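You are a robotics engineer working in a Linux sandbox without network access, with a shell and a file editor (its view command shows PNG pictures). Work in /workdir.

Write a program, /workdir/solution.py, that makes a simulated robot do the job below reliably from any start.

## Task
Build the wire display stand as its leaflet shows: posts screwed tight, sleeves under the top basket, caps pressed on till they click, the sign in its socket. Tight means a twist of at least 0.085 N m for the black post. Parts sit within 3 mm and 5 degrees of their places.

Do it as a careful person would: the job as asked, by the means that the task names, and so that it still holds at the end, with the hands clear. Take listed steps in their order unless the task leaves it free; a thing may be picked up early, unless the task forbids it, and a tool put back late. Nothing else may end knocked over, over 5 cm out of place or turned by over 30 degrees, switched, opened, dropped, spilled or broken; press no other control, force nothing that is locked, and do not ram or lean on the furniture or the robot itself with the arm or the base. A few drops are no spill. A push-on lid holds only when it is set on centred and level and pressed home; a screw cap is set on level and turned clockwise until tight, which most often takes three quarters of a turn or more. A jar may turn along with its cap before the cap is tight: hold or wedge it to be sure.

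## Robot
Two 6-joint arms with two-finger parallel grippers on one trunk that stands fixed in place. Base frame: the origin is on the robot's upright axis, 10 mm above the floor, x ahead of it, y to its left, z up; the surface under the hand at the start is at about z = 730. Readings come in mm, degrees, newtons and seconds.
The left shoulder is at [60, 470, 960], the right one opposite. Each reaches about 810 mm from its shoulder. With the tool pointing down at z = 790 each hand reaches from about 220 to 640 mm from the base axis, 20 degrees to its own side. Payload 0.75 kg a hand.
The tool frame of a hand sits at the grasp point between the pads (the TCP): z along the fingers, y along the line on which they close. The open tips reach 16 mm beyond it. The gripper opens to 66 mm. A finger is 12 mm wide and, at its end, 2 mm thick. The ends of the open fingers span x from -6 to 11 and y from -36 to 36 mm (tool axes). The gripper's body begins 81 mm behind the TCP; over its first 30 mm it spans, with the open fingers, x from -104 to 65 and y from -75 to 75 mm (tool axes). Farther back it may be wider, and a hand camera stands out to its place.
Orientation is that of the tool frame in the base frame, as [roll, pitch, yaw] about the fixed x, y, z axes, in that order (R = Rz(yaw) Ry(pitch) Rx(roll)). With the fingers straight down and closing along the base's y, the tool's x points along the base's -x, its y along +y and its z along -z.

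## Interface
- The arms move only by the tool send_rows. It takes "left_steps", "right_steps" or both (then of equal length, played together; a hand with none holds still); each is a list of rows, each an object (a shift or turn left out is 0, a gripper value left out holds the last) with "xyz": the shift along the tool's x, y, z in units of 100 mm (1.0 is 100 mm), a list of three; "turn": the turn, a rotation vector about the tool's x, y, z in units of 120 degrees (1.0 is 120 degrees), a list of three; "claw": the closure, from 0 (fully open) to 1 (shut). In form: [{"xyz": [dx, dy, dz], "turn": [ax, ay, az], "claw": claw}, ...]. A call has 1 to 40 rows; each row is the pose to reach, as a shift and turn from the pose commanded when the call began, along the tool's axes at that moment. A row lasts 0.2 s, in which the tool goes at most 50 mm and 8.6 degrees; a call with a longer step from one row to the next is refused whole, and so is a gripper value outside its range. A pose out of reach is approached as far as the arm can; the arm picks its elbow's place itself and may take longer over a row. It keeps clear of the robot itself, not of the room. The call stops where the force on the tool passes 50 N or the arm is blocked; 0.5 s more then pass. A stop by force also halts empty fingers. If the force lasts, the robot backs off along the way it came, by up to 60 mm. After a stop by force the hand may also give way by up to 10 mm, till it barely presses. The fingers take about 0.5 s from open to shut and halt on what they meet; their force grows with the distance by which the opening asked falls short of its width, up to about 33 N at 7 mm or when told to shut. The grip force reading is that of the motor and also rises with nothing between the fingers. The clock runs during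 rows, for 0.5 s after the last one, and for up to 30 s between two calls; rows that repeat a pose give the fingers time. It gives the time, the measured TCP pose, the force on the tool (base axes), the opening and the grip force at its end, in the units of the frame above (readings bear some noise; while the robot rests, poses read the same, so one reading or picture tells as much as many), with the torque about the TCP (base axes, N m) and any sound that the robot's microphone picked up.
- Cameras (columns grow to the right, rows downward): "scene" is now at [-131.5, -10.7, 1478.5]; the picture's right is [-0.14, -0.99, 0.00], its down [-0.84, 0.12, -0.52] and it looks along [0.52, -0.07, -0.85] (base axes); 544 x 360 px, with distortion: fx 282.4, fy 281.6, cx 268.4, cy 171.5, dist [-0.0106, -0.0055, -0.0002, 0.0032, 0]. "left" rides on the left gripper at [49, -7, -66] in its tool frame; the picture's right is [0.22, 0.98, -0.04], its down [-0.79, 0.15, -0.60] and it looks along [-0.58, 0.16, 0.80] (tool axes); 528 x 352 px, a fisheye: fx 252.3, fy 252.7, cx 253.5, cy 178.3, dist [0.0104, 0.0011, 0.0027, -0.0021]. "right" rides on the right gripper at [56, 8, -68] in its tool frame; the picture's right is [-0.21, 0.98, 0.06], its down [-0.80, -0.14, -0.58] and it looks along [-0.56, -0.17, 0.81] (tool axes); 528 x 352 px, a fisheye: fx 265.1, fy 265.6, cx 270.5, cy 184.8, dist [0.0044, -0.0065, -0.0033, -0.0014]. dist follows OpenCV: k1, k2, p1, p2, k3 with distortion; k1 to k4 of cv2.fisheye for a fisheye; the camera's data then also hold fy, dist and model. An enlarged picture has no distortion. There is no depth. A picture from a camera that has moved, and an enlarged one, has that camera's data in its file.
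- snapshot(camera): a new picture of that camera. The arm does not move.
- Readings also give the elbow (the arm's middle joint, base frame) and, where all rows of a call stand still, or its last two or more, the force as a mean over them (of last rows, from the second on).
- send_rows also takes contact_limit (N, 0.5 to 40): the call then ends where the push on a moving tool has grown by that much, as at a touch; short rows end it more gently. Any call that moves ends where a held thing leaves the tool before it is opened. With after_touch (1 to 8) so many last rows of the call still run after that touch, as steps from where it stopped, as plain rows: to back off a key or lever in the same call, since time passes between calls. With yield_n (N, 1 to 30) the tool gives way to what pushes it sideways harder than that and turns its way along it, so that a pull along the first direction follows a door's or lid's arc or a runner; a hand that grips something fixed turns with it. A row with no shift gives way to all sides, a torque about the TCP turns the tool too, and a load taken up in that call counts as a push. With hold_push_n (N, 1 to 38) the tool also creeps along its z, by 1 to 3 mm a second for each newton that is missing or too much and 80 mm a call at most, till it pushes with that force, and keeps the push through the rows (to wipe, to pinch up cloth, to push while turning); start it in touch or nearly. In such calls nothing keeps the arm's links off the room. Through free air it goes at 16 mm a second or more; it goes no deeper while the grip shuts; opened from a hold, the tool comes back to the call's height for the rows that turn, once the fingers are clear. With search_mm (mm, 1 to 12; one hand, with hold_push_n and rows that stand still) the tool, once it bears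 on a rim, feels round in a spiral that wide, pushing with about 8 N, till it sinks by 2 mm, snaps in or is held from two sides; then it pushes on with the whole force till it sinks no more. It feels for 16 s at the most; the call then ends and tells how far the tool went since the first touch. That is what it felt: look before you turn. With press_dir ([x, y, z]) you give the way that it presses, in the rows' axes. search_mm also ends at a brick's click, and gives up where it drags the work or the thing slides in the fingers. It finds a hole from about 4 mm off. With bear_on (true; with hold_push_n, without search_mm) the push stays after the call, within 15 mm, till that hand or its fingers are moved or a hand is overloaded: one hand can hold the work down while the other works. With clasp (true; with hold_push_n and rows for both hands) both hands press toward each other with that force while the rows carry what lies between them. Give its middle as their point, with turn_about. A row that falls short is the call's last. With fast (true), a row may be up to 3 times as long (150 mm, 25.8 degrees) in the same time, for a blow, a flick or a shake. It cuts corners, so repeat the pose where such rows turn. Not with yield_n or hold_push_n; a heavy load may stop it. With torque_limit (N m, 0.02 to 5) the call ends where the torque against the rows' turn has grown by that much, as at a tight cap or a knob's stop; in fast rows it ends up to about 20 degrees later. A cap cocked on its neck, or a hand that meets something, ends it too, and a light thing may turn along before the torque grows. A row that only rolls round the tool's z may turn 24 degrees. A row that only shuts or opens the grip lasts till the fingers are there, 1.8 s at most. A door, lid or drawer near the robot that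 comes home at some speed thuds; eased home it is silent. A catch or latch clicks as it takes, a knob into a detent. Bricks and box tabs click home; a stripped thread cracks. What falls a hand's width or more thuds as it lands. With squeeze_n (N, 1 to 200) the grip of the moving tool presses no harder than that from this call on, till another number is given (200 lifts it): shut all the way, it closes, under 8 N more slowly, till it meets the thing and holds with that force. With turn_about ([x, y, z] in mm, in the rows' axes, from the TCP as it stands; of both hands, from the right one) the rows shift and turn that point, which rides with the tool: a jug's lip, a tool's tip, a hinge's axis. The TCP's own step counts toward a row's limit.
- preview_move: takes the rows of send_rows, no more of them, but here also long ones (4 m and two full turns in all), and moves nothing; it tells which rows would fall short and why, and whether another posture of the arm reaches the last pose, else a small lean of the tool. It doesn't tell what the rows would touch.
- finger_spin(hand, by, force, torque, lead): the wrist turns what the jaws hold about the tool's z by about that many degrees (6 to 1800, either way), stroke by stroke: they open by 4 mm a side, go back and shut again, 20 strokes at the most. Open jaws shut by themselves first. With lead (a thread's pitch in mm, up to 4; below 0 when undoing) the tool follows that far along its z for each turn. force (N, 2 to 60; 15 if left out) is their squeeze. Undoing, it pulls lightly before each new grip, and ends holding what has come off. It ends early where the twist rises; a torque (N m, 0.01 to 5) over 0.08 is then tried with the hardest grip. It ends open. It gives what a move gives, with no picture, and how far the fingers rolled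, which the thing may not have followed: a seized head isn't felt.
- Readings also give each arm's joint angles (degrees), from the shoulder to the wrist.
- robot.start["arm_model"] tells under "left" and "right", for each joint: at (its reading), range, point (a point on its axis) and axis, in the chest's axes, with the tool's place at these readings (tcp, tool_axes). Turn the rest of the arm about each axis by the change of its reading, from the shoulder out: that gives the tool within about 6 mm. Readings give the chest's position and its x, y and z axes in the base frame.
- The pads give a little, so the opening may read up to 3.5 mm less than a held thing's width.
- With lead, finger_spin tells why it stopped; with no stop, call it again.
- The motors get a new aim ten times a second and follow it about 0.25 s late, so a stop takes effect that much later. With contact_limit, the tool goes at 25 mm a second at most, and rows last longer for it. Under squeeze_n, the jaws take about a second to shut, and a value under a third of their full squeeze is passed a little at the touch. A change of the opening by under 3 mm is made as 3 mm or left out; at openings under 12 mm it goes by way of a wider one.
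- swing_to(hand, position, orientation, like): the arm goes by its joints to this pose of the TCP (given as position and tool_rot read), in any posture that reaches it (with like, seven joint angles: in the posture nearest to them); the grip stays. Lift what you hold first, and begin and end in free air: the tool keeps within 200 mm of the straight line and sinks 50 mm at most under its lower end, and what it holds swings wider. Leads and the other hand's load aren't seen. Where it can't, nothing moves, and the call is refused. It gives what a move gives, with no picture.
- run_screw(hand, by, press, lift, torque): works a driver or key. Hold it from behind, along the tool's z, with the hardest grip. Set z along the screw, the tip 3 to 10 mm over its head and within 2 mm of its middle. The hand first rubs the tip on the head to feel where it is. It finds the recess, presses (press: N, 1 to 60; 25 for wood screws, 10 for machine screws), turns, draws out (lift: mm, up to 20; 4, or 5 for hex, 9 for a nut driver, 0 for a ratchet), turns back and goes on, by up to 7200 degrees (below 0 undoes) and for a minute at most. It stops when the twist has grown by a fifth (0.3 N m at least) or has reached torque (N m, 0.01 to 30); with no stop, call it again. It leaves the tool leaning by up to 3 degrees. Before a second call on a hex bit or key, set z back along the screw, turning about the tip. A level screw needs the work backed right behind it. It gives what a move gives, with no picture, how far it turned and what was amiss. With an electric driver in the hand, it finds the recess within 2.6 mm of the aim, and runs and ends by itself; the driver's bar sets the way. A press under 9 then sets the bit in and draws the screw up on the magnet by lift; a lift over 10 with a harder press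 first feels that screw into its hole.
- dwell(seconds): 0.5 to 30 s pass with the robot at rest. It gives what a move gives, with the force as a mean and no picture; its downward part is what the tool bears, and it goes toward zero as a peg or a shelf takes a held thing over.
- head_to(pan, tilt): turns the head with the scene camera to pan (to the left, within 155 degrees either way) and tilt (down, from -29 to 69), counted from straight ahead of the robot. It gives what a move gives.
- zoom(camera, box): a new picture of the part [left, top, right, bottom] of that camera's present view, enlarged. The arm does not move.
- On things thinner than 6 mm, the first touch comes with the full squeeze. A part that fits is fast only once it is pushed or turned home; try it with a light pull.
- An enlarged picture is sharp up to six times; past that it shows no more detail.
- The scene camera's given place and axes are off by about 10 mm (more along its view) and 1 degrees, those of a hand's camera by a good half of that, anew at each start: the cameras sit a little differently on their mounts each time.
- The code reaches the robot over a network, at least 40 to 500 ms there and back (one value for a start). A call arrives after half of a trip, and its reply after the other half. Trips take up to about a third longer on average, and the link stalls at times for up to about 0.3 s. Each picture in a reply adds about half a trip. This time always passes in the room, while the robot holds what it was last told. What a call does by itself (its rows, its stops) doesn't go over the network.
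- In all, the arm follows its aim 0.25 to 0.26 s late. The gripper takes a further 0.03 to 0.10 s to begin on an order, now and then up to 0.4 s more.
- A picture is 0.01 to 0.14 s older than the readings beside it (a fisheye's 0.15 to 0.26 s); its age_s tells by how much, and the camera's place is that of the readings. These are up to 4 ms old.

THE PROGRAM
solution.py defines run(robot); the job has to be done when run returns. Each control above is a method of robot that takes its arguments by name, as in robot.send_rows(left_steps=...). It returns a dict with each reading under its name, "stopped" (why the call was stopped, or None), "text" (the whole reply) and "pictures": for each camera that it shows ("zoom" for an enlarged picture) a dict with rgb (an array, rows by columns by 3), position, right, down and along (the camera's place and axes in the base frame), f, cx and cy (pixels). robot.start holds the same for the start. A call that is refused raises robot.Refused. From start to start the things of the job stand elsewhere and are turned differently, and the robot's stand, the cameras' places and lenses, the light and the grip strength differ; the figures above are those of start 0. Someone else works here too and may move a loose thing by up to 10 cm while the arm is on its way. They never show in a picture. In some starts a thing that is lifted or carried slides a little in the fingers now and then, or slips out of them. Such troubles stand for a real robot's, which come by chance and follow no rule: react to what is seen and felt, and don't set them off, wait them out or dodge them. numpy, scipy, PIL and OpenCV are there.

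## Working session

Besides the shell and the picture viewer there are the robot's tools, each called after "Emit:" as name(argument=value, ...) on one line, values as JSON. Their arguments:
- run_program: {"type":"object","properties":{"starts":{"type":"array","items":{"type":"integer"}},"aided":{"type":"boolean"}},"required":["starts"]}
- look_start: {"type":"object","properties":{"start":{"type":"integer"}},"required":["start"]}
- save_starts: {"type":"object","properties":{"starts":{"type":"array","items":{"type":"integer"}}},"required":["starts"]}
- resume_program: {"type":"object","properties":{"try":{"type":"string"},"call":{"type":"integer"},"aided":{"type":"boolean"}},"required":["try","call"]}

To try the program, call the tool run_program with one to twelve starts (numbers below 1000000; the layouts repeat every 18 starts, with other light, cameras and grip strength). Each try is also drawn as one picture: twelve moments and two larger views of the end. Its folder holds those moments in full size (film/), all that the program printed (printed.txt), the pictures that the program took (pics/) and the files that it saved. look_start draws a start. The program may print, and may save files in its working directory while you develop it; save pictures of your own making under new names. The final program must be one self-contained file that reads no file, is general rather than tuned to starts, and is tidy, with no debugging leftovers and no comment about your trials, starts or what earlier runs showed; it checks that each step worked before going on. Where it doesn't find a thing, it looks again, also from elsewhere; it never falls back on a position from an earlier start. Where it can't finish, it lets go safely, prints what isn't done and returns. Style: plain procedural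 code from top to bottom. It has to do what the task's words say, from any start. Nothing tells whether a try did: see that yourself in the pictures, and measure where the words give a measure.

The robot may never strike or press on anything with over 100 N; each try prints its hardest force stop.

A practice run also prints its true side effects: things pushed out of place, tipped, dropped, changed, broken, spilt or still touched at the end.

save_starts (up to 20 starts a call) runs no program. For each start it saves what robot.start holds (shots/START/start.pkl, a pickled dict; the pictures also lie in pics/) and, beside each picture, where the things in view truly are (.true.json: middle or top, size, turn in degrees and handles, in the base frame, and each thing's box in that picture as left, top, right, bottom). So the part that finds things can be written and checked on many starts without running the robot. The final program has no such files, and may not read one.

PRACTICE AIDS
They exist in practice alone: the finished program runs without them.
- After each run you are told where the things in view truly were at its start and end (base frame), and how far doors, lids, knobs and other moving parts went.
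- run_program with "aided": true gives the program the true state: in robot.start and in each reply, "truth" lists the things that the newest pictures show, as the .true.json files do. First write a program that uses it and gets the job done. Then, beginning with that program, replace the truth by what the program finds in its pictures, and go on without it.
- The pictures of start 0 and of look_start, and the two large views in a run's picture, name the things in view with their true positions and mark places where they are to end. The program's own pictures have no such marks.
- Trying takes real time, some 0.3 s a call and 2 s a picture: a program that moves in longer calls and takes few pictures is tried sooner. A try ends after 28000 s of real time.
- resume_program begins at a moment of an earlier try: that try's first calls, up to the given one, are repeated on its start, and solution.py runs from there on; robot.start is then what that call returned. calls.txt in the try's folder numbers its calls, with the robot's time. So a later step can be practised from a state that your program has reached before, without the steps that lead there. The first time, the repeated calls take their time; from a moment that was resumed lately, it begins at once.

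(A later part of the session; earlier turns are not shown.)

```bash
cd /workdir && python3 - <<'EOF'
import json,pickle
for i in range(18):
    seen={}
    for c in ['scene','left','right']:
        for t in json.load(open(f'/workdir/shots/{i}/pics/000_{c}.true.json'))['things']:
            seen[(t['name'],tuple(t['centre']))]=t
    s=pickle.load(open(f'/workdir/shots/{i}/start.pkl','rb'))
    print('---',i,s['left_position'],s['right_position'],s.get('head pan, tilt'), s['pictures']['scene']['position'], s['pictures']['scene']['along'],s['pictures']['scene']['f'])
    g={}
    for (n,c),t in sorted(seen.items()):
        g.setdefault(n,[]).append(t)
    for n,l in g.items():
        print('  ',n,[int(v) for v in l[0]['size']],[int(v) for v in l[0]['foot_top_z']],[(int(t['centre'][0]),int(t['centre'][1]))+((int(t['yaw']),) if len(l)==1 else ())+((f"tilt{t['tilt']}",) if t['tilt'] else ()) for t in l])
EOF
```

```text
--- 0 [381.6, 223.7, 1019.3] [325.1, -136.7, 1024.1] [-8.1, 58.5] [-131.5  -10.7 1478.5] [ 0.5176 -0.0737 -0.8524] 282.4
   black post [20, 20, 144] [734, 878] [(475, 332), (525, 315), (575, 298), (625, 280)]
   cork parts board [101, 207, 17] [730, 748] [(500, -160, -92)]
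   post cap [21, 21, 15] [730, 746] [(317, 27), (369, -109), (382, -177), (490, -79)]
   post holder [58, 212, 31] [730, 761] [(550, 306, -109)]
   price sign [96, 4, 73] [734, 807] [(579, -163, -92, 'tilt2')]
   stand base [239, 142, 64] [730, 795] [(617, 105, -95)]
   tapered sleeve [28, 28, 25] [730, 755] [(393, -238), (489, -248), (657, -83)]
   top basket [239, 142, 23] [730, 753] [(435, 87, -96)]
--- 1 [332.1, 119.3, 1031.1] [314.1, -161.4, 1039.7] None [-1089.2  2374.9  2255.3] [ 0.0486 -0.6343 -0.7715] 284.2
   black post [20, 20, 146] [739, 884] [(454, 291), (505, 308), (555, 325), (606, 342)]
   cork parts board [102, 209, 17] [735, 752] [(477, -154, -109)]
   post cap [22, 22, 16] [735, 750] [(347, -237), (361, -202), (513, -205), (517, -164)]
   price sign [97, 4, 74] [739, 812] [(552, -181, -109, 'tilt2')]
   stand base [241, 144, 65] [735, 800] [(626, 73, -102)]
   tapered sleeve [28, 28, 25] [735, 760] [(358, -43), (440, -232), (621, -171), (702, -142)]
   top basket [242, 143, 23] [735, 758] [(462, 99, -101)]
--- 2 [374.1, 184.4, 995.6] [344.1, -74.1, 967.6] None [-433.4 3021.9 2169.8] [-0.1978 -0.8411 -0.5035] 322.5
   black post [20, 20, 148] [740, 888] [(511, 418), (562, 401), (614, 384), (666, 368)]
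   cork parts board [104, 213, 18] [736, 754] [(469, -59, -78)]
   post cap [22, 22, 16] [736, 752] [(341, -87), (356, -166), (665, -146)]
   post holder [59, 217, 32] [736, 768] [(588, 393, -108)]
   price sign [99, 4, 75] [740, 815] [(548, -42, -78, 'tilt2')]
   stand base [245, 146, 66] [736, 802] [(644, 149, -80)]
   tapered sleeve [28, 28, 26] [736, 762] [(314, -127), (324, 61), (422, -174), (530, -142)]
   top basket [246, 146, 24] [736, 760] [(458, 157, -90)]
--- 3 [327.7, 130.5, 1033.9] [316.8, -153.5, 1030.4] None [-669.8 2967.  2172.1] [-0.124  -0.8481 -0.5152] 317.7
   black post [19, 19, 142] [742, 884] [(405, 336), (453, 356), (502, 376), (550, 396)]
   cork parts board [100, 204, 17] [738, 755] [(436, -134, -97)]
   post cap [21, 21, 15] [738, 753] [(318, -195), (417, -131), (443, -166), (546, -64)]
   price sign [95, 4, 72] [742, 814] [(513, -143, -97, 'tilt2')]
   stand base [235, 140, 64] [738, 801] [(589, 101, 78)]
   tapered sleeve [27, 27, 25] [738, 762] [(306, -103), (392, -217), (590, -203), (617, -114)]
   top basket [236, 140, 23] [738, 761] [(398, 102, -86)]
--- 4 [271.4, 100.7, 1077.0] [319.8, -149.3, 1028.6] None [ -77.1 3072.3 1492. ] [-0.3257 -0.9226 -0.2069] 313.1
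   black post [19, 19, 143] [735, 878] [(438, 242), (481, 273), (523, 304), (566, 335)]
   cork parts board [100, 205, 17] [731, 748] [(449, -214, -93)]
   post cap [21, 21, 15] [731, 746] [(315, -170), (320, -297), (623, -137), (643, -278)]
   price sign [96, 4, 73] [735, 808] [(527, -217, -93, 'tilt2')]
   stand base [237, 141, 64] [731, 795] [(592, 39, -95)]
   tapered sleeve [27, 27, 25] [731, 756] [(323, -246), (388, -295), (466, -303), (663, -217)]
   top basket [238, 141, 23] [731, 754] [(394, 22, -87)]
--- 5 [376.2, 645.2, 965.8] [335.2, -248.6, 1096.7] None [-694.4 2760.1 1328.4] [-0.2241 -0.9635 -0.1464] 241.0
   black post [20, 20, 144] [746, 890] [(514, 192), (567, 190), (620, 188), (673, 185)]
   post cap [21, 21, 15] [742, 758] [(396, -345), (425, -157), (568, -334), (617, -278)]
   price block [49, 25, 42] [743, 784] [(410, 586, -45)]
   price sign [96, 4, 73] [746, 819] [(542, -268, -100, 'tilt2')]
   stand base [238, 142, 64] [742, 807] [(605, -51, -80)]
   tapered sleeve [28, 28, 25] [742, 767] [(325, -326), (462, -346), (488, -147), (684, -296)]
   top basket [239, 142, 23] [743, 766] [(426, -1, -77)]
--- 6 [339.6, 93.1, 989.4] [353.8, -220.9, 1008.1] None [-1466.8  2817.8  1864.3] [ 0.167  -0.8907 -0.4229] 402.7
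   black post [19, 19, 142] [734, 876] [(414, 351), (454, 318), (494, 285), (534, 252)]
   cork parts board [99, 204, 17] [730, 747] [(501, -139, -103)]
   post cap [21, 21, 15] [730, 746] [(340, 38), (360, -111), (366, -270), (536, -234)]
   price sign [95, 4, 72] [734, 806] [(576, -156, -103, 'tilt2')]
   stand base [235, 140, 63] [730, 794] [(602, 71, -87)]
   tapered sleeve [27, 27, 25] [730, 755] [(354, -165), (412, -213), (420, -268), (685, -139)]
   top basket [236, 140, 23] [730, 753] [(431, 77, 100)]
--- 7 [271.9, 98.5, 1070.9] [323.9, -139.8, 1017.1] None [-2240.4  2310.4  1822.3] [ 0.5499 -0.6887 -0.4725] 465.7
   black post [19, 19, 141] [750, 891] [(382, 280), (433, 291), (484, 301), (534, 312)]
   cork parts board [99, 202, 17] [746, 763] [(475, -152, -85)]
   desk lamp [170, 374, 456] [906, 1362] [(574, -458, -50)]
   post cap [21, 21, 15] [746, 761] [(336, -159), (416, -146), (433, -230), (607, -90)]
   price sign [94, 4, 72] [750, 821] [(539, -153, -83, 'tilt5')]
   stand base [234, 139, 63] [746, 809] [(601, 92, -78)]
   tapered sleeve [27, 27, 24] [750, 774] [(496, -191), (504, -241), (653, -181)]
   top basket [234, 139, 23] [746, 769] [(435, 39, -86)]
--- 8 [345.2, 70.5, 1022.0] [335.3, -249.7, 1060.7] None [-484.3 2982.5 1815.7] [-0.1748 -0.9191 -0.3533] 336.5
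   black post [19, 19, 143] [746, 889] [(444, 98), (495, 86), (546, 74), (597, 62)]
   post cap [21, 21, 15] [742, 757] [(344, -398), (348, -140), (559, -432), (562, -371)]
   post holder [57, 210, 31] [742, 772] [(521, 80, -103)]
   price sign [95, 4, 73] [745, 818] [(555, -322, -98, 'tilt2')]
   stand base [237, 141, 64] [742, 806] [(624, -133, -98)]
   tapered sleeve [27, 27, 25] [742, 767] [(342, -285), (489, -424), (643, -354), (653, -294)]
   top basket [238, 141, 23] [742, 765] [(451, -103, -94)]
--- 9 [389.5, 147.8, 977.8] [375.3, -180.9, 978.4] None [-617.1 3071.3 1930.4] [-0.1549 -0.9029 -0.4011] 323.3
   black post [19, 19, 142] [751, 893] [(467, 373), (515, 352), (563, 331), (610, 310)]
   cork parts board [99, 203, 17] [747, 764] [(453, -144, -102)]
   post cap [21, 21, 15] [747, 763] [(314, -240), (318, -142), (357, -231), (407, -34)]
   price sign [95, 4, 72] [751, 823] [(528, -160, -102, 'tilt2')]
   stand base [235, 140, 63] [747, 811] [(607, 82, -79)]
   tapered sleeve [27, 27, 25] [751, 776] [(465, -107), (473, -163), (495, -244), (675, -158)]
   top basket [236, 140, 23] [747, 770] [(425, 115, -95)]
--- 10 [341.1, 88.5, 1011.3] [319.6, -149.6, 1062.8] None [-851.9 2970.7 1485. ] [-0.0934 -0.9773 -0.1901] 323.1
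   black post [20, 20, 146] [742, 887] [(462, 270), (512, 250), (561, 230), (611, 210)]
   post cap [22, 22, 16] [738, 753] [(347, -248), (444, -229), (483, -144), (658, -256)]
   post holder [58, 214, 31] [738, 769] [(536, 240, -112)]
   price sign [97, 4, 74] [742, 816] [(561, -214, -81, 'tilt2')]
   stand base [241, 144, 65] [738, 803] [(595, 23, -90)]
   tapered sleeve [28, 28, 25] [742, 767] [(482, -254), (545, -306), (649, -133), (674, -209)]
   top basket [242, 143, 23] [738, 761] [(415, 7, -85)]
--- 11 [349.3, 686.6, 997.3] [345.4, -235.1, 1053.9] None [-1801.9  2523.8  1926.6] [ 0.3363 -0.8012 -0.4949] 458.0
   black post [19, 19, 139] [742, 880] [(487, 225), (532, 250), (576, 274), (621, 299)]
   post cap [21, 21, 15] [738, 753] [(323, 29), (390, -331), (439, -318), (650, -261)]
   price block [49, 25, 39] [738, 777] [(351, 533, -115)]
   price sign [93, 4, 70] [742, 812] [(564, -195, -82, 'tilt2')]
   stand base [230, 137, 62] [738, 800] [(605, 48, -69)]
   tapered sleeve [27, 27, 24] [738, 762] [(358, -173), (556, -307), (650, -186), (728, -229)]
   top basket [230, 137, 22] [738, 760] [(437, -24, -80)]
--- 12 [366.9, 199.4, 1020.5] [282.1, -60.7, 1071.2] None [-271.9 2801.4 1675. ] [-0.3555 -0.879  -0.3178] 258.2
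   black post [19, 19, 139] [735, 874] [(457, 288), (507, 302), (556, 316), (605, 330)]
   post cap [21, 21, 15] [731, 746] [(322, -24), (392, -194), (426, -55), (473, -135)]
   post holder [56, 205, 30] [731, 761] [(531, 309, -74)]
   price sign [93, 4, 71] [735, 806] [(523, -126, -104, 'tilt2')]
   stand base [231, 138, 62] [731, 793] [(595, 123, -111)]
   tapered sleeve [27, 27, 24] [731, 755] [(310, 175), (334, -190), (594, -81), (631, -108)]
   top basket [232, 137, 22] [731, 753] [(408, 116, -96)]
--- 13 [366.7, 198.4, 1020.5] [276.9, -77.2, 1060.0] None [-968.9 2425.2 2296.6] [-0.0035 -0.6256 -0.7801] 299.4
   black post [20, 20, 145] [738, 883] [(439, 399), (484, 371), (528, 342), (573, 313)]
   post cap [22, 22, 15] [735, 750] [(381, -170), (440, -58), (444, -124), (502, -200)]
   post holder [58, 212, 31] [735, 765] [(506, 356, -123)]
   price sign [97, 4, 73] [738, 812] [(547, -102, -94, 'tilt2')]
   stand base [239, 143, 65] [735, 799] [(614, 131, -88)]
   tapered sleeve [28, 28, 25] [735, 760] [(319, -113), (331, -196), (375, -113), (658, -117)]
   top basket [240, 142, 23] [735, 758] [(449, 120, -89)]
--- 14 [270.8, 99.3, 1061.8] [306.3, -176.5, 1062.5] None [-901.6 2390.3 2287. ] [-0.0338 -0.6464 -0.7623] 296.5
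   black post [20, 20, 148] [747, 896] [(493, 306), (547, 306), (601, 306), (656, 307)]
   cork parts board [104, 213, 18] [743, 761] [(487, -172, -105)]
   desk lamp [170, 374, 456] [903, 1359] [(524, -414, -108)]
   post cap [22, 22, 16] [743, 759] [(355, -244), (419, -149), (622, -258)]
   price sign [99, 4, 75] [747, 823] [(565, -192, -105, 'tilt2')]
   stand base [246, 147, 66] [743, 810] [(620, 67, -92)]
   tapered sleeve [28, 28, 26] [743, 769] [(345, -96), (502, -263), (656, -114), (689, -186)]
   top basket [247, 146, 24] [743, 767] [(452, 80, -96)]
--- 15 [337.5, 99.6, 1024.8] [322.1, -144.0, 1041.7] None [-278.3 2484.9 2026.6] [-0.3209 -0.812  -0.4874] 266.2
   black post [20, 20, 148] [753, 901] [(438, 334), (485, 307), (533, 279), (580, 252)]
   cork parts board [104, 213, 18] [749, 766] [(472, -130, -91)]
   post cap [22, 22, 16] [749, 764] [(338, -128), (391, -248), (392, -172), (447, -227)]
   price sign [99, 4, 75] [753, 828] [(552, -131, -91, 'tilt2')]
   stand base [245, 146, 66] [749, 815] [(601, 73, -87)]
   tapered sleeve [28, 28, 26] [749, 774] [(348, -222), (477, -80), (594, -230), (628, -136)]
   top basket [246, 146, 24] [749, 772] [(414, 76, -96)]
--- 16 [351.0, 21.8, 970.9] [387.9, -317.4, 1048.8] None [-1124.1  2354.4  2067.6] [-0.0101 -0.769  -0.6392] 277.0
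   black post [19, 19, 139] [746, 885] [(453, 198), (503, 194), (554, 190), (605, 186)]
   desk lamp [170, 374, 456] [902, 1358] [(495, -540, -137)]
   post cap [21, 21, 15] [743, 757] [(326, -264), (479, -382), (562, -266, 'tilt13'), (615, -264)]
   price sign [93, 4, 71] [746, 817] [(529, -288, -90, 'tilt2')]
   stand base [230, 137, 62] [742, 805] [(618, -111, -110)]
   tapered sleeve [27, 27, 24] [742, 767] [(337, -140), (440, -371), (605, -325), (643, -355)]
   top basket [231, 137, 22] [743, 765] [(450, -95, -103)]
--- 17 [340.8, 88.0, 976.7] [354.4, -220.2, 999.4] None [-1616.3  2237.1  2007.2] [ 0.2751 -0.6428 -0.715 ] 268.8
   black post [20, 20, 145] [750, 895] [(387, 260), (440, 260), (493, 260), (547, 259)]
   cork parts board [102, 208, 17] [746, 763] [(466, -178, -95)]
   post cap [22, 22, 15] [746, 761] [(327, -207), (331, -279), (368, -255), (630, -141)]
   price sign [97, 4, 74] [750, 823] [(544, -185, -95, 'tilt2')]
   stand base [240, 143, 65] [746, 811] [(577, 52, -85)]
   tapered sleeve [28, 28, 25] [746, 771] [(403, -284), (452, -213), (496, -172), (564, -273)]
   top basket [241, 143, 23] [746, 769] [(389, 58, 88)]
```

View /workdir/tmp/sheet0.png

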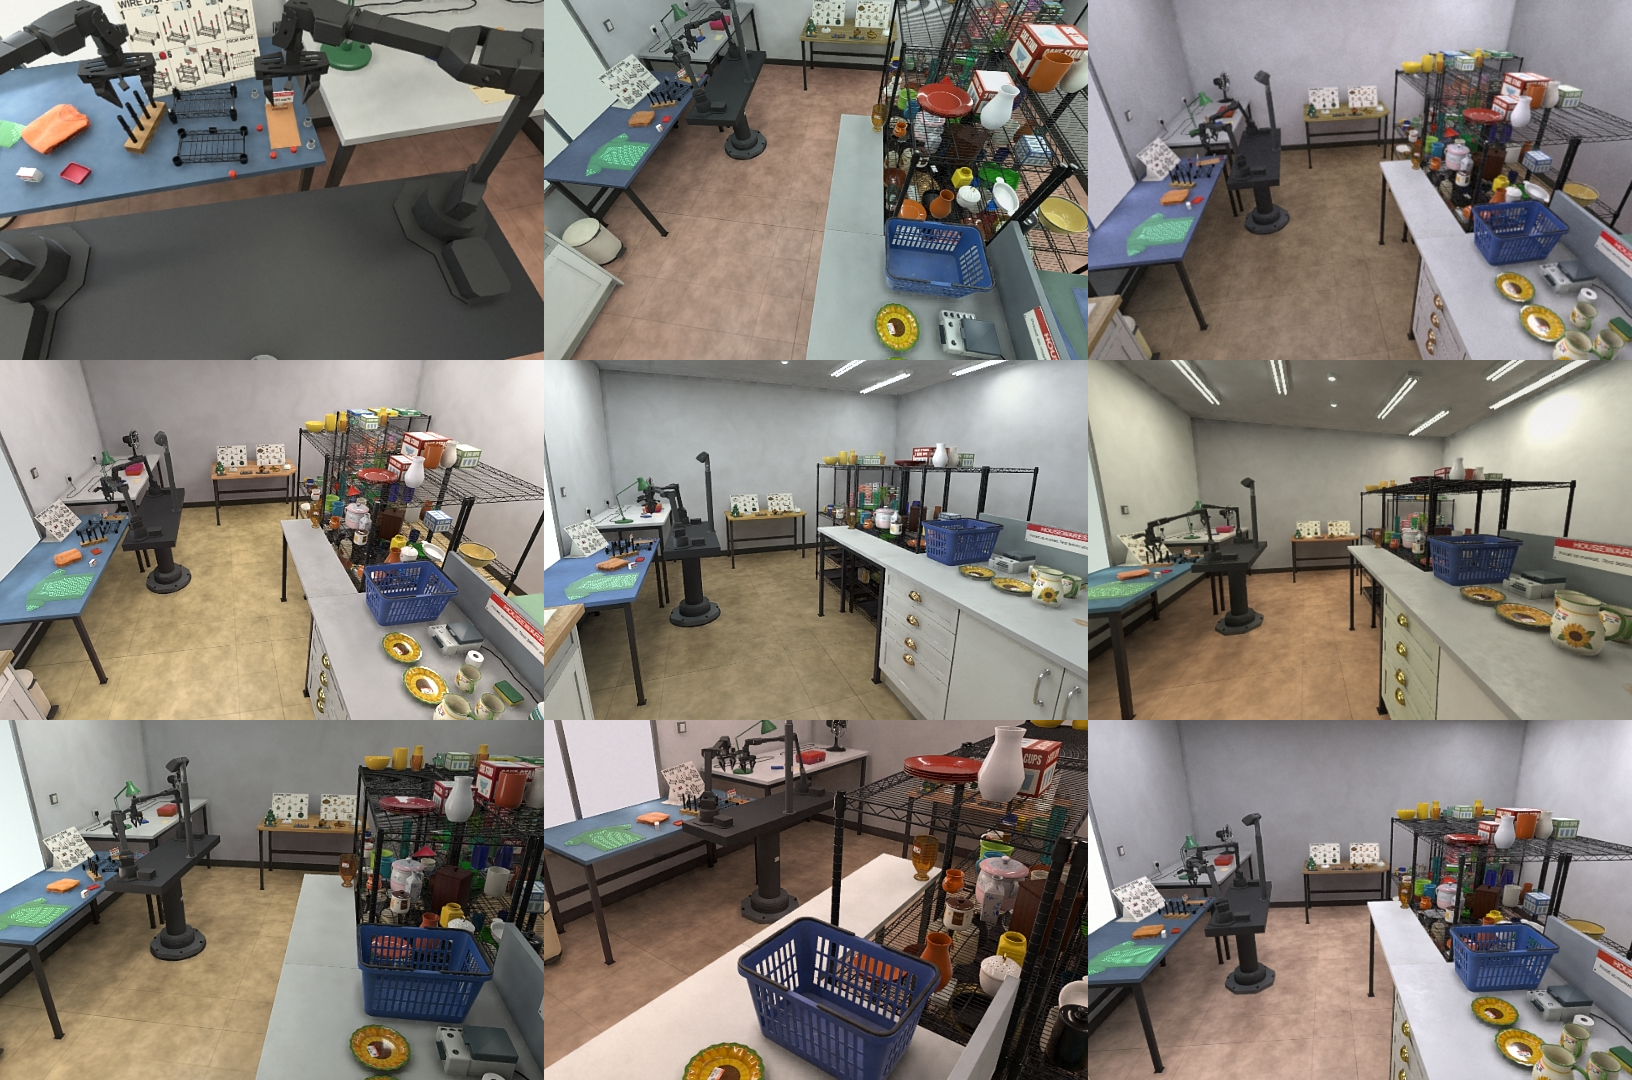

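View /workdir/tmp/sheet1.png

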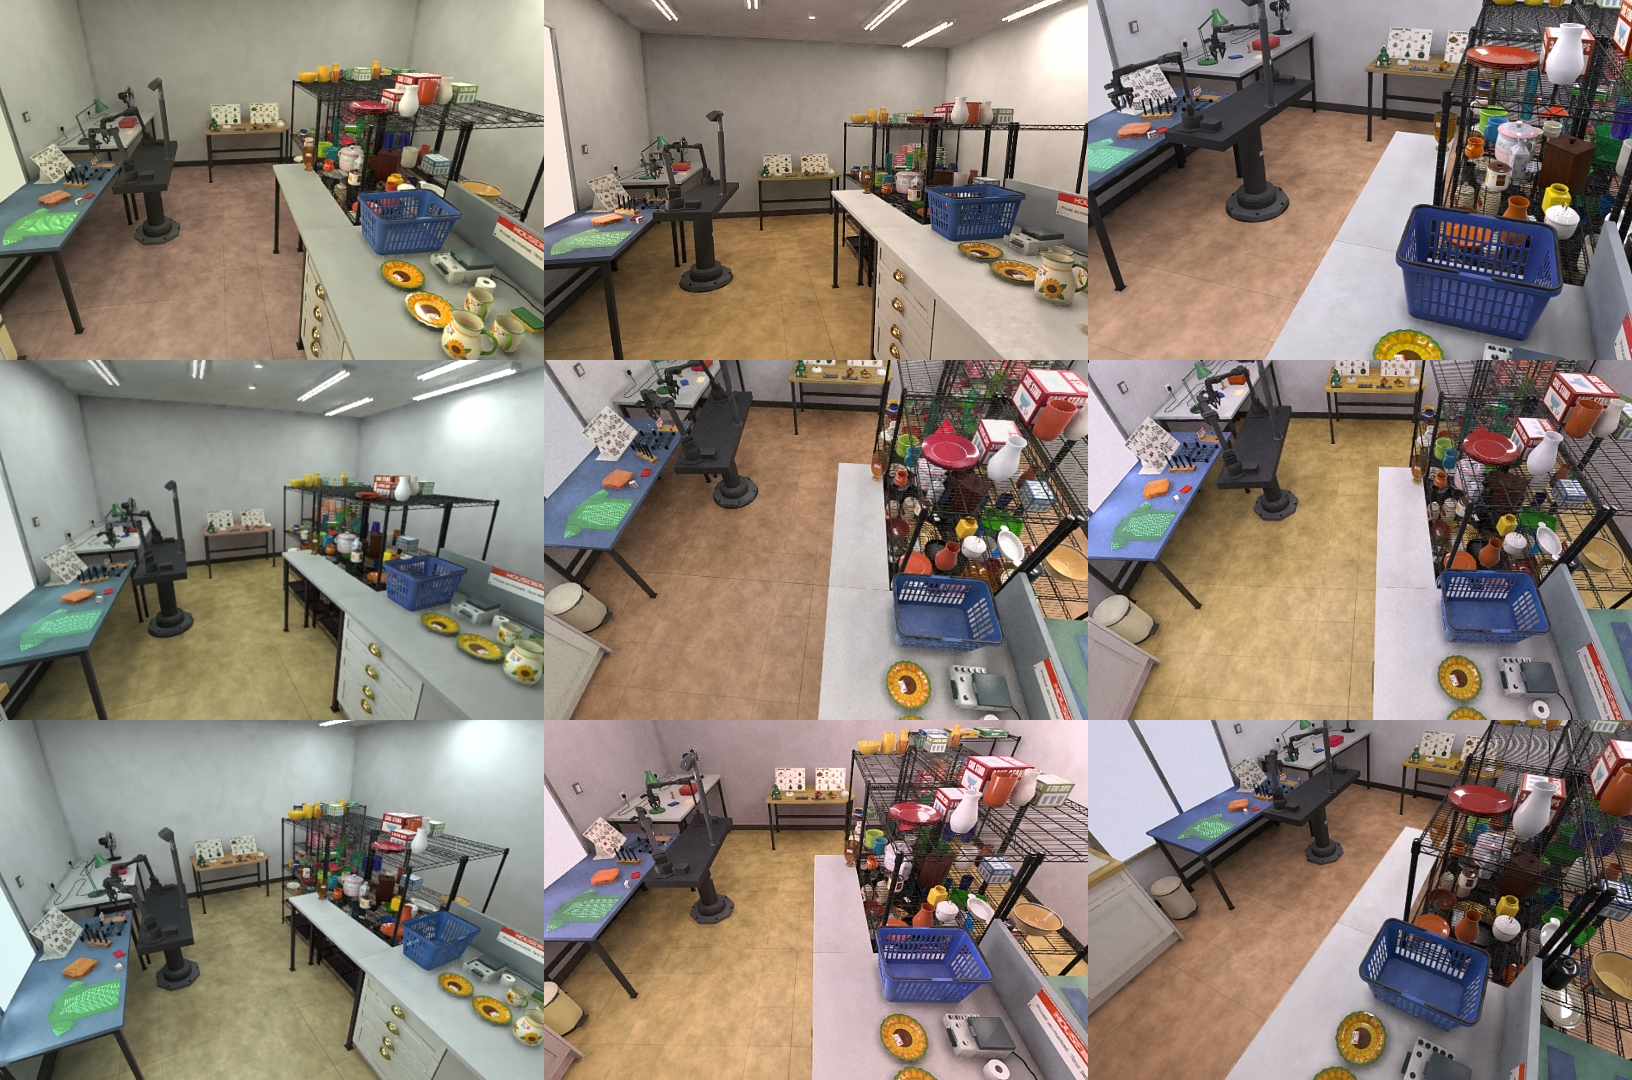

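```bash
cd /workdir && cat > solution.py <<'EOF'
import numpy as np, pickle
from PIL import Image
def run(robot):
    print(robot.start.keys())
    print(robot.start['text'])
    for c,p in robot.start['pictures'].items():
        print(c,{k:(v if k!='rgb' else v.shape) for k,v in p.items()})
    print([m for m in dir(robot) if not m.startswith('_')])
    try:
        r = robot.head_to(pan=5, tilt=45)
        print(r['text'])
    except Exception as e:
        print('head', repr(e))
    r = robot.snapshot(camera='scene')
    for c,p in r['pictures'].items():
        print(c,{k:(v if k!='rgb' else v.shape) for k,v in p.items()})
EOF
```

```text
(no output)
```

Emit:
run_program(starts=[1,18,1005], aided=true)

```text
start 1: the program ran to its end; ended at 1 s after 2 calls; force stops 0; side effects: none; picture: runs/003_start1/film.png
truly, at the start (base frame, mm): stand base middle [626.0, 73.0, 767.0], turned -102.0 degrees; top basket middle [462.0, 99.0, 746.0], turned -101.0 degrees; price sign middle [552.0, -181.0, 776.0], turned -109.0 degrees; tapered sleeve middle [440.0, -232.0, 747.0], turned 57.0 degrees; tapered sleeve middle [702.0, -142.0, 747.0], turned -108.0 degrees; tapered sleeve middle [621.0, -171.0, 747.0], turned -23.0 degrees; tapered sleeve middle [358.0, -43.0, 747.0], turned -133.0 degrees; black post middle [454.0, 291.0, 811.0], turned -5.0 degrees; post cap middle [513.0, -205.0, 746.0], turned -127.0 degrees; black post middle [505.0, 308.0, 811.0], turned 137.0 degrees; post cap middle [517.0, -164.0, 746.0], turned -52.0 degrees; black post middle [555.0, 325.0, 811.0], turned -111.0 degrees; post cap middle [347.0, -237.0, 743.0], turned 103.0 degrees; black post middle [606.0, 342.0, 811.0], turned 62.0 degrees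; post cap middle [361.0, -202.0, 743.0], turned 51.0 degrees; cork parts board middle [477.0, -154.0, 744.0], turned -109.0 degrees
truly, at the end (base frame, mm): stand base middle [626.0, 73.0, 767.0], turned -102.0 degrees; top basket middle [462.0, 99.0, 746.0], turned -101.0 degrees; price sign middle [552.0, -181.0, 776.0], turned -109.0 degrees; tapered sleeve middle [440.0, -232.0, 747.0], turned 57.0 degrees; tapered sleeve middle [702.0, -142.0, 747.0], turned -108.0 degrees; tapered sleeve middle [621.0, -171.0, 747.0], turned -23.0 degrees; tapered sleeve middle [358.0, -43.0, 747.0], turned -133.0 degrees; black post middle [454.0, 291.0, 811.0], turned -5.0 degrees; post cap middle [513.0, -205.0, 746.0], turned -127.0 degrees; black post middle [505.0, 308.0, 811.0], turned 137.0 degrees; post cap middle [517.0, -164.0, 746.0], turned -52.0 degrees; black post middle [555.0, 325.0, 811.0], turned -111.0 degrees; post cap middle [347.0, -237.0, 743.0], turned 103.0 degrees; black post middle [606.0, 342.0, 811.0], turned 62.0 degrees; post cap middle [361.0, -202.0, 743.0], turned 51.0 degrees; cork parts board middle [477.0, -154.0, 744.0], turned -109.0 degrees
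ed', 'text', 't', 'left_position', 'left_tool_rot', 'left_wrist_force', 'left_ft_torque', 'left_width', 'left_grip_force', 'left_joint angles', 'left_elbow', 'right_position', 'right_tool_rot', 'right_wrist_force', 'right_ft_torque', 'right_width', 'right_grip_force', 'right_joint angles', 'right_elbow', 'chest position', 'chest axes', 'truth', 'pictures', 'arm_model'])
t: 0.0
left_position: [332.1, 119.3, 1031.1]
left_tool_rot: [179.3, -0.5, 179.8]
left_wrist_force: [0.0, 0.4, -0.6]
left_ft_torque: [0.0, 0.0, 0.0]
left_width: 66.0
left_grip_force: 0.0
left_joint angles: [52.2, 17.5, 0.0, 72.1, 0.0, 91.4, 51.9]
left_elbow: [150.0, 354.1, 1228.0]
right_position: [314.1, -161.4, 1039.7]
right_tool_rot: [-179.3, -0.6, -179.7]
right_wrist_force: [-0.2, 0.1, -1.6]
right_ft_torque: [0.04, 0.0, 0.03]
right_width: 66.0
right_grip_force: 0.1
right_joint angles: [50.5, 8.4, 0.0, 83.2, 0.0, 89.3, 50.2]
right_elbow: [125.0, -391.1, 1247.9]
chest position: [-0.0, 0.1, 959.9]
chest axes: [[1.0, 0.0, 0.0], [0.0, 1.0, 0.0], [0.0, 0.0, 1.0]]
scene {'position': array([-1089.2,  2374.9,  2255.3]), 'right': array([-0.9971, -0.0763,  0.    ]), 'down': array([-0.0589,  0.7693, -0.6362]), 'along': array([ 0.0486, -0.6343, -0.7715]), 'f': 284.2, 'cx': 276.3, 'cy': 177.7, 'fy': 283.7, 'dist': array([-0.0315,  0.0243, -0.0015,  0.001 ,  0.    ]), 'model': 'radial', 'age_s': 0.021, 'rgb': (360, 544, 3)}
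right {'position': array([ 265.4, -150.7, 1100.5]), 'right': array([0.3583, 0.9336, 0.0067]), 'down': array([ 0.7509, -0.2923,  0.5922]), 'along': array([ 0.5547, -0.2071, -0.8058]), 'f': 266.1, 'cx': 254.9, 'cy': 177.2, 'fy': 266.6, 'dist': array([-0.0356,  0.0073, -0.0011, -0.0015]), 'model': 'fisheye', 'age_s': 0.173, 'rgb': (352, 528, 3)}
left {'position': array([ 275.8,  106.7, 1097.9]), 'right': array([-0.2716,  0.9624,  0.0027]), 'down': array([0.772 , 0.2162, 0.5977]), 'along': array([ 0.5747,  0.1645, -0.8017]), 'f': 269.7, 'cx': 265.6, 'cy': 174.3, 'fy': 270.2, 'dist': array([-0.0108,  0.0028,  0.003 , -0.0021]), 'model': 'fisheye', 'age_s': 0.206, 'rgb': (352, 528, 3)}
['Refused', 'start']
head Refused('no such method')
scene {'position': array([-1089.2,  2374.9,  2255.3]), 'right': array([-0.9971, -0.0763,  0.    ]), 'down': array([-0.0589,  0.7693, -0.6362]), 'along': array([ 0.0486, -0.6343, -0.7715]), 'f': 284.2, 'cx': 276.3, 'cy': 177.7, 'fy': 283.7, 'dist': array([-0.0315,  0.0243, -0.0015,  0.001 ,  0.    ]), 'model': 'radial', 'age_s': 0.046, 'rgb': (360, 544, 3)}

start 18: the program ran to its end; ended at 0 s after 2 calls; force stops 0; side effects: none; picture: runs/003_start18/film.png
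truly, at the start (base frame, mm): stand base middle [617.0, 105.0, 762.0], turned -95.0 degrees; top basket middle [435.0, 87.0, 742.0], turned -96.0 degrees; price sign middle [579.0, -163.0, 771.0], turned -92.0 degrees; tapered sleeve middle [393.0, -238.0, 743.0], turned 59.0 degrees; tapered sleeve middle [489.0, -248.0, 743.0], turned 120.0 degrees; tapered sleeve middle [657.0, -83.0, 743.0], turned -72.0 degrees; tapered sleeve middle [653.0, -168.0, 743.0], turned -88.0 degrees; black post middle [475.0, 332.0, 806.0], turned 163.0 degrees; post cap middle [369.0, -109.0, 738.0], turned 70.0 degrees; black post middle [525.0, 315.0, 806.0], turned -45.0 degrees; post cap middle [382.0, -177.0, 738.0], turned 98.0 degrees; black post middle [575.0, 298.0, 806.0], turned -35.0 degrees; post cap middle [317.0, 27.0, 738.0], turned 90.0 degrees; black post middle [625.0, 280.0, 806.0], turned -4.0 degrees; post cap middle [490.0, -79.0, 738.0], turned 46.0 degrees; post holder middle [550.0, 306.0, 746.0], turned -109.0 degrees
truly, at the end (base frame, mm): stand base middle [617.0, 105.0, 762.0], turned -95.0 degrees; top basket middle [435.0, 87.0, 742.0], turned -96.0 degrees; price sign middle [579.0, -163.0, 771.0], turned -92.0 degrees; tapered sleeve middle [393.0, -238.0, 743.0], turned 59.0 degrees; tapered sleeve middle [489.0, -248.0, 743.0], turned 120.0 degrees; tapered sleeve middle [657.0, -83.0, 743.0], turned -72.0 degrees; tapered sleeve middle [653.0, -168.0, 743.0], turned -88.0 degrees; black post middle [475.0, 332.0, 806.0], turned 163.0 degrees; post cap middle [369.0, -109.0, 738.0], turned 70.0 degrees; black post middle [525.0, 315.0, 806.0], turned -45.0 degrees; post cap middle [382.0, -177.0, 738.0], turned 98.0 degrees; black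 post middle [575.0, 298.0, 806.0], turned -35.0 degrees; post cap middle [317.0, 27.0, 738.0], turned 90.0 degrees; black post middle [625.0, 280.0, 806.0], turned -4.0 degrees; post cap middle [490.0, -79.0, 738.0], turned 46.0 degrees; post holder middle [550.0, 306.0, 746.0], turned -109.0 degrees
left_position', 'left_tool_rot', 'left_wrist_force', 'left_ft_torque', 'left_width', 'left_grip_force', 'left_joint angles', 'left_elbow', 'right_position', 'right_tool_rot', 'right_wrist_force', 'right_ft_torque', 'right_width', 'right_grip_force', 'right_joint angles', 'right_elbow', 'chest position', 'chest axes', 'truth', 'pictures', 'arm_model'])
t: 0.0
left_position: [362.8, 204.9, 1015.1]
left_tool_rot: [179.5, -0.8, 179.9]
left_wrist_force: [-0.5, -0.7, -0.3]
left_ft_torque: [0.0, 0.03, -0.01]
left_width: 66.0
left_grip_force: 0.0
left_joint angles: [41.1, 9.3, 0.0, 86.7, 0.2, 84.9, 40.9]
left_elbow: [141.0, 399.1, 1245.9]
right_position: [320.8, -146.8, 1054.1]
right_tool_rot: [-179.3, -0.5, -179.8]
right_wrist_force: [-0.4, 0.3, -1.0]
right_ft_torque: [-0.02, -0.03, 0.03]
right_width: 66.0
right_grip_force: 0.1
right_joint angles: [51.1, 11.6, 0.0, 76.1, -0.1, 93.2, 50.9]
right_elbow: [134.2, -377.8, 1242.2]
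chest position: [0.1, -0.1, 959.9]
chest axes: [[1.0, -0.0001, 0.0], [0.0001, 1.0, 0.0], [0.0, 0.0, 1.0]]
scene {'position': array([-1437.2,  2584.8,  2301.9]), 'right': array([-0.9733, -0.2296,  0.    ]), 'down': array([-0.1493,  0.6329, -0.7597]), 'along': array([ 0.1744, -0.7394, -0.6503]), 'f': 402.8, 'cx': 269.1, 'cy': 179.4, 'fy': 402.9, 'dist': array([-0.0321,  0.0203, -0.0014, -0.0012,  0.    ]), 'model': 'radial', 'age_s': 0.026, 'rgb': (360, 544, 3)}
right {'position': array([ 271.5, -138.6, 1120. ]), 'right': array([ 0.2423,  0.9667, -0.0814]), 'down': array([ 0.776 , -0.1427,  0.6145]), 'along': array([ 0.5824, -0.2122, -0.7847]), 'f': 262.9, 'cx': 265.9, 'cy': 173.8, 'fy': 263.4, 'dist': array([-0.005 , -0.0036, -0.0006, -0.0021]), 'model': 'fisheye', 'age_s': 0.257, 'rgb': (352, 528, 3)}
left {'position': array([ 317. ,  188. , 1082.3]), 'right': array([-0.2514,  0.9668,  0.0449]), 'down': array([0.7781, 0.1744, 0.6035]), 'along': array([ 0.5757,  0.1867, -0.7961]), 'f': 254.5, 'cx': 270.0, 'cy': 171.6, 'fy': 255.0, 'dist': array([ 0.0091, -0.0114,  0.0023, -0.0015]), 'model': 'fisheye', 'age_s': 0.233, 'rgb': (352, 528, 3)}
['Refused', 'start']
head Refused('no such method')
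scene {'position': array([-1437.2,  2584.8,  2301.9]), 'right': array([-0.9733, -0.2296,  0.    ]), 'down': array([-0.1493,  0.6329, -0.7597]), 'along': array([ 0.1744, -0.7394, -0.6503]), 'f': 402.8, 'cx': 269.1, 'cy': 179.4, 'fy': 402.9, 'dist': array([-0.0321,  0.0203, -0.0014, -0.0012,  0.    ]), 'model': 'radial', 'age_s': 0.033, 'rgb': (360, 544, 3)}

start 1005: the program ran to its end; ended at 1 s after 2 calls; force stops 0; side effects: none; picture: runs/003_start1005/film.png
truly, at the start (base frame, mm): stand base middle [601.0, 73.0, 782.0], turned -87.0 degrees; top basket middle [414.0, 76.0, 760.0], turned -96.0 degrees; price sign middle [552.0, -131.0, 790.0], turned -91.0 degrees; tapered sleeve middle [348.0, -222.0, 761.0], turned 110.0 degrees; tapered sleeve middle [628.0, -136.0, 761.0], turned -91.0 degrees; tapered sleeve middle [477.0, -80.0, 765.0], turned 117.0 degrees; tapered sleeve middle [594.0, -230.0, 761.0], turned 25.0 degrees; black post middle [438.0, 334.0, 827.0], turned -82.0 degrees; post cap middle [338.0, -128.0, 757.0], turned -159.0 degrees; black post middle [485.0, 307.0, 827.0], turned 164.0 degrees; post cap middle [392.0, -172.0, 760.0], turned 57.0 degrees; black post middle [533.0, 279.0, 827.0], turned 63.0 degrees; post cap middle [391.0, -248.0, 757.0], turned -150.0 degrees; black post middle [580.0, 252.0, 827.0], turned 105.0 degrees; post cap middle [447.0, -227.0, 757.0], turned 41.0 degrees; desk lamp middle [544.0, -386.0, 1136.0], turned -131.0 degrees
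truly, at the end (base frame, mm): stand base middle [601.0, 73.0, 782.0], turned -87.0 degrees; top basket middle [414.0, 76.0, 760.0], turned -96.0 degrees; price sign middle [552.0, -131.0, 790.0], turned -91.0 degrees; tapered sleeve middle [348.0, -222.0, 761.0], turned 110.0 degrees; tapered sleeve middle [628.0, -136.0, 761.0], turned -91.0 degrees; tapered sleeve middle [477.0, -80.0, 765.0], turned 117.0 degrees; tapered sleeve middle [594.0, -230.0, 761.0], turned 25.0 degrees; black post middle [438.0, 334.0, 827.0], turned -82.0 degrees; post cap middle [338.0, -128.0, 757.0], turned -159.0 degrees; black post middle [485.0, 307.0, 827.0], turned 164.0 degrees; post cap middle [392.0, -172.0, 760.0], turned 57.0 degrees; black post middle [533.0, 279.0, 827.0], turned 63.0 degrees; post cap middle [391.0, -248.0, 757.0], turned -150.0 degrees; black post middle [580.0, 252.0, 827.0], turned 105.0 degrees; post cap middle [447.0, -227.0, 757.0], turned 41.0 degrees; desk lamp middle [544.0, -386.0, 1136.0], turned -131.0 degrees
, 'left_position', 'left_tool_rot', 'left_wrist_force', 'left_ft_torque', 'left_width', 'left_grip_force', 'left_joint angles', 'left_elbow', 'right_position', 'right_tool_rot', 'right_wrist_force', 'right_ft_torque', 'right_width', 'right_grip_force', 'right_joint angles', 'right_elbow', 'chest position', 'chest axes', 'truth', 'pictures', 'arm_model'])
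t: 0.0
left_position: [339.8, 90.5, 980.4]
left_tool_rot: [179.3, -0.6, 179.7]
left_wrist_force: [0.1, -0.7, -0.7]
left_ft_torque: [0.02, 0.03, 0.01]
left_width: 66.1
left_grip_force: 0.1
left_joint angles: [53.5, 24.0, 0.0, 71.8, 0.1, 85.2, 53.2]
left_elbow: [165.0, 328.3, 1209.9]
right_position: [350.9, -226.6, 1062.5]
right_tool_rot: [-179.3, -0.7, 179.8]
right_wrist_force: [-0.3, -0.5, -0.7]
right_ft_torque: [0.02, -0.02, -0.02]
right_width: 66.1
right_grip_force: 0.1
right_joint angles: [40.0, 4.5, 0.0, 83.9, -0.1, 92.6, 40.1]
right_elbow: [124.1, -417.0, 1253.9]
chest position: [-0.0, 0.2, 960.1]
chest axes: [[1.0, -0.0003, 0.0], [0.0003, 1.0, 0.0], [0.0, 0.0, 1.0]]
scene {'position': array([-2087.3, -1112.3,  1677.1]), 'right': array([ 0.8015, -0.598 ,  0.    ]), 'down': array([-0.1774, -0.2378, -0.955 ]), 'along': array([ 0.5711,  0.7654, -0.2967]), 'f': 314.9, 'cx': 273.0, 'cy': 181.3, 'fy': 313.7, 'dist': array([-0.0121, -0.0072,  0.0011, -0.0004,  0.    ]), 'model': 'radial', 'age_s': 0.088, 'rgb': (360, 544, 3)}
right {'position': array([ 302.1, -216.1, 1124.7]), 'right': array([ 0.3045,  0.9519, -0.0345]), 'down': array([ 0.8161, -0.2419,  0.5247]), 'along': array([ 0.4911, -0.1879, -0.8506]), 'f': 276.8, 'cx': 252.9, 'cy': 183.6, 'fy': 277.3, 'dist': array([ 0.0007, -0.0081, -0.0051, -0.0017]), 'model': 'fisheye', 'age_s': 0.221, 'rgb': (352, 528, 3)}
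left {'position': array([ 295.1,   80. , 1043.5]), 'right': array([-0.2924,  0.9559,  0.0278]), 'down': array([0.7532, 0.2124, 0.6225]), 'along': array([ 0.5891,  0.2031, -0.7822]), 'f': 259.1, 'cx': 267.5, 'cy': 181.5, 'fy': 259.6, 'dist': array([ 0.006 , -0.001 , -0.0024, -0.0019]), 'model': 'fisheye', 'age_s': 0.196, 'rgb': (352, 528, 3)}
['Refused', 'start']
head Refused('no such method')
scene {'position': array([-2087.3, -1112.3,  1677.1]), 'right': array([ 0.8015, -0.598 ,  0.    ]), 'down': array([-0.1774, -0.2378, -0.955 ]), 'along': array([ 0.5711,  0.7654, -0.2967]), 'f': 314.9, 'cx': 273.0, 'cy': 181.3, 'fy': 313.7, 'dist': array([-0.0121, -0.0072,  0.0011, -0.0004,  0.    ]), 'model': 'radial', 'age_s': 0.082, 'rgb': (360, 544, 3)}
```

```bash
cd /workdir
python3 -c "
from PIL import Image
W=Image.new('RGB',(528*3,352*4))
for j,i in enumerate([1,2,5,6,11,16]):
    for k,c in enumerate(['left','right']):
        W.paste(Image.open(f'shots/{i}/pics/000_{c}.png'),((j%3)*528,((j//3)*2+k)*352))
W.save('tmp/sheet0.png')
"
cat > solution.py <<'EOF'
import numpy as np, pickle, os, time, sys
def run(robot):
    t=time.time()
    r = robot.send_rows(left_steps=[{'xyz':[0,0,0.1]}])
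    print(r['text']); print(r.keys(), r['pictures'].keys(), time.time()-t)
    r = robot.preview_move(left_steps=[{'xyz':[0,0,0.1]},{'xyz':[-6,0,0.1]}])
    print({k:v for k,v in r.items() if k!='truth'})
    r = robot.preview_move(left_steps=[{'xyz':[0,0,0.0]}])
    print({k:v for k,v in r.items() if k!='truth'})
    t=time.time()
    r = robot.snapshot(camera='left'); print(r.keys(), time.time()-t)
    t=time.time()
    r = robot.zoom(camera='left', box=[150,100,330,220]); print(r['text'], {k:(v if k!='rgb' else v.shape) for k,v in r['pictures']['zoom'].items()}, time.time()-t)
    r = robot.zoom(camera='left', box=[0,0,180,120]); print(r['text'], {k:(v if k!='rgb' else v.shape) for k,v in r['pictures']['zoom'].items()}, time.time()-t)
    import cv2, scipy; print(cv2.__version__, scipy.__version__, np.__version__)
EOF
python3 -c "import cv2,scipy,numpy;print(cv2.__version__,scipy.__version__,numpy.__version__)"; pip list 2>/dev/null; which gcc g++ cc
```

```text
4.12.0 1.16.1 2.3.5which: no gcc in (/usr/local/sbin:/usr/local/bin:/usr/sbin:/usr/bin:/sbin:/bin)
which: no g++ in (/usr/local/sbin:/usr/local/bin:/usr/sbin:/usr/bin:/sbin:/bin)
which: no cc in (/usr/local/sbin:/usr/local/bin:/usr/sbin:/usr/bin:/sbin:/bin)
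```

Emit:
run_program(starts=[1], aided=true)

```text
start 1: the program ran to its end; ended at 3 s after 6 calls; force stops 0; side effects: none; picture: runs/004_start1/film.png
truly, at the start (base frame, mm): stand base middle [626.0, 73.0, 767.0], turned -102.0 degrees; top basket middle [462.0, 99.0, 746.0], turned -101.0 degrees; price sign middle [552.0, -181.0, 776.0], turned -109.0 degrees; tapered sleeve middle [440.0, -232.0, 747.0], turned 57.0 degrees; tapered sleeve middle [702.0, -142.0, 747.0], turned -108.0 degrees; tapered sleeve middle [621.0, -171.0, 747.0], turned -23.0 degrees; tapered sleeve middle [358.0, -43.0, 747.0], turned -133.0 degrees; black post middle [454.0, 291.0, 811.0], turned -5.0 degrees; post cap middle [513.0, -205.0, 746.0], turned -127.0 degrees; black post middle [505.0, 308.0, 811.0], turned 137.0 degrees; post cap middle [517.0, -164.0, 746.0], turned -52.0 degrees; black post middle [555.0, 325.0, 811.0], turned -111.0 degrees; post cap middle [347.0, -237.0, 743.0], turned 103.0 degrees; black post middle [606.0, 342.0, 811.0], turned 62.0 degrees; post cap middle [361.0, -202.0, 743.0], turned 51.0 degrees; cork parts board middle [477.0, -154.0, 744.0], turned -109.0 degrees
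truly, at the end (base frame, mm): stand base middle [626.0, 73.0, 767.0], turned -102.0 degrees; top basket middle [462.0, 99.0, 746.0], turned -101.0 degrees; price sign middle [552.0, -181.0, 776.0], turned -109.0 degrees; tapered sleeve middle [440.0, -232.0, 747.0], turned 57.0 degrees; tapered sleeve middle [702.0, -142.0, 747.0], turned -108.0 degrees; tapered sleeve middle [621.0, -171.0, 747.0], turned -23.0 degrees; tapered sleeve middle [358.0, -43.0, 747.0], turned -133.0 degrees; black post middle [454.0, 291.0, 811.0], turned -5.0 degrees; post cap middle [513.0, -205.0, 746.0], turned -127.0 degrees; black post middle [505.0, 308.0, 811.0], turned 137.0 degrees; post cap middle [517.0, -164.0, 746.0], turned -52.0 degrees; black post middle [555.0, 325.0, 811.0], turned -111.0 degrees; post cap middle [347.0, -237.0, 743.0], turned 103.0 degrees; black post middle [606.0, 342.0, 811.0], turned 62.0 degrees; post cap middle [361.0, -202.0, 743.0], turned 51.0 degrees; cork parts board middle [477.0, -154.0, 744.0], turned -109.0 degrees
t: 0.8
left_position: [331.7, 119.5, 1022.2]
left_tool_rot: [179.2, -0.7, 179.8]
left_wrist_force: [3.4, -3.5, 3.5]
left_ft_torque: [0.21, 0.12, -0.01]
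left_width: 66.0
left_grip_force: 0.0
left_joint angles: [52.2, 17.5, 0.0, 73.7, 0.1, 89.8, 51.9]
left_elbow: [150.0, 354.1, 1228.0]
right_position: [313.9, -161.2, 1039.7]
right_tool_rot: [-179.4, -0.7, -179.8]
right_wrist_force: [-1.5, -2.7, -1.8]
right_ft_torque: [0.01, -0.14, 0.01]
right_width: 66.0
right_grip_force: 0.0
right_joint angles: [50.5, 8.4, 0.0, 83.2, 0.2, 89.3, 50.2]
right_elbow: [125.0, -391.1, 1247.9]
left joints allow a turn about the tool's z of: [220.0, -120.0]
chest position: [-0.0, 0.1, 959.9]
chest axes: [[1.0, 0.0, 0.0], [0.0, 1.0, 0.0], [0.0, 0.0, 1.0]]
dict_keys(['stopped', 'text', 't', 'left_position', 'left_tool_rot', 'left_wrist_force', 'left_ft_torque', 'left_width', 'left_grip_force', 'left_joint angles', 'left_elbow', 'right_position', 'right_tool_rot', 'right_wrist_force', 'right_ft_torque', 'right_width', 'right_grip_force', 'right_joint angles', 'right_elbow', "left joints allow a turn about the tool's z of", 'chest position', 'chest axes', 'truth', 'pictures']) dict_keys([]) 0.39686059951782227
{'stopped': None, 'text': 'left hand would fall short: row 2 (row 2: the arm is stretched; short by 451.0 mm and 0.0 degrees; no clear posture reaches the last pose from here)', 'left hand would fall short': 'row 2 (row 2: the arm is stretched; short by 451.0 mm and 0.0 degrees; no clear posture reaches the last pose from here)', 'pictures': {}}
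{'stopped': None, 'text': 'every row is in reach', 'every row is in reach': '', 'pictures': {}}
dict_keys(['stopped', 'text', 'taken', 'truth', 'pictures']) 0.6691200733184814
2.71 times; it has an f, cx and cy of its own {'position': array([ 275.4,  106.7, 1088.9]), 'right': array([-0.2717,  0.9623,  0.0043]), 'down': array([0.7733, 0.2157, 0.5961]), 'along': array([ 0.5728,  0.1653, -0.8028]), 'f': 731.3, 'cx': 344.6, 'cy': 307.6, 'age_s': 0.237, 'rgb': (528, 528, 3)} 0.5874321460723877
1.01 times; it has an f, cx and cy of its own {'position': array([ 275.4,  106.7, 1088.9]), 'right': array([-0.2717,  0.9623,  0.0043]), 'down': array([0.7733, 0.2157, 0.5961]), 'along': array([ 0.5728,  0.1653, -0.8028]), 'f': 273.1, 'cx': 585.5, 'cy': 585.5, 'age_s': 0.205, 'rgb': (528, 528, 3)} 1.1436471939086914
4.12.0 1.16.1 2.3.5
```

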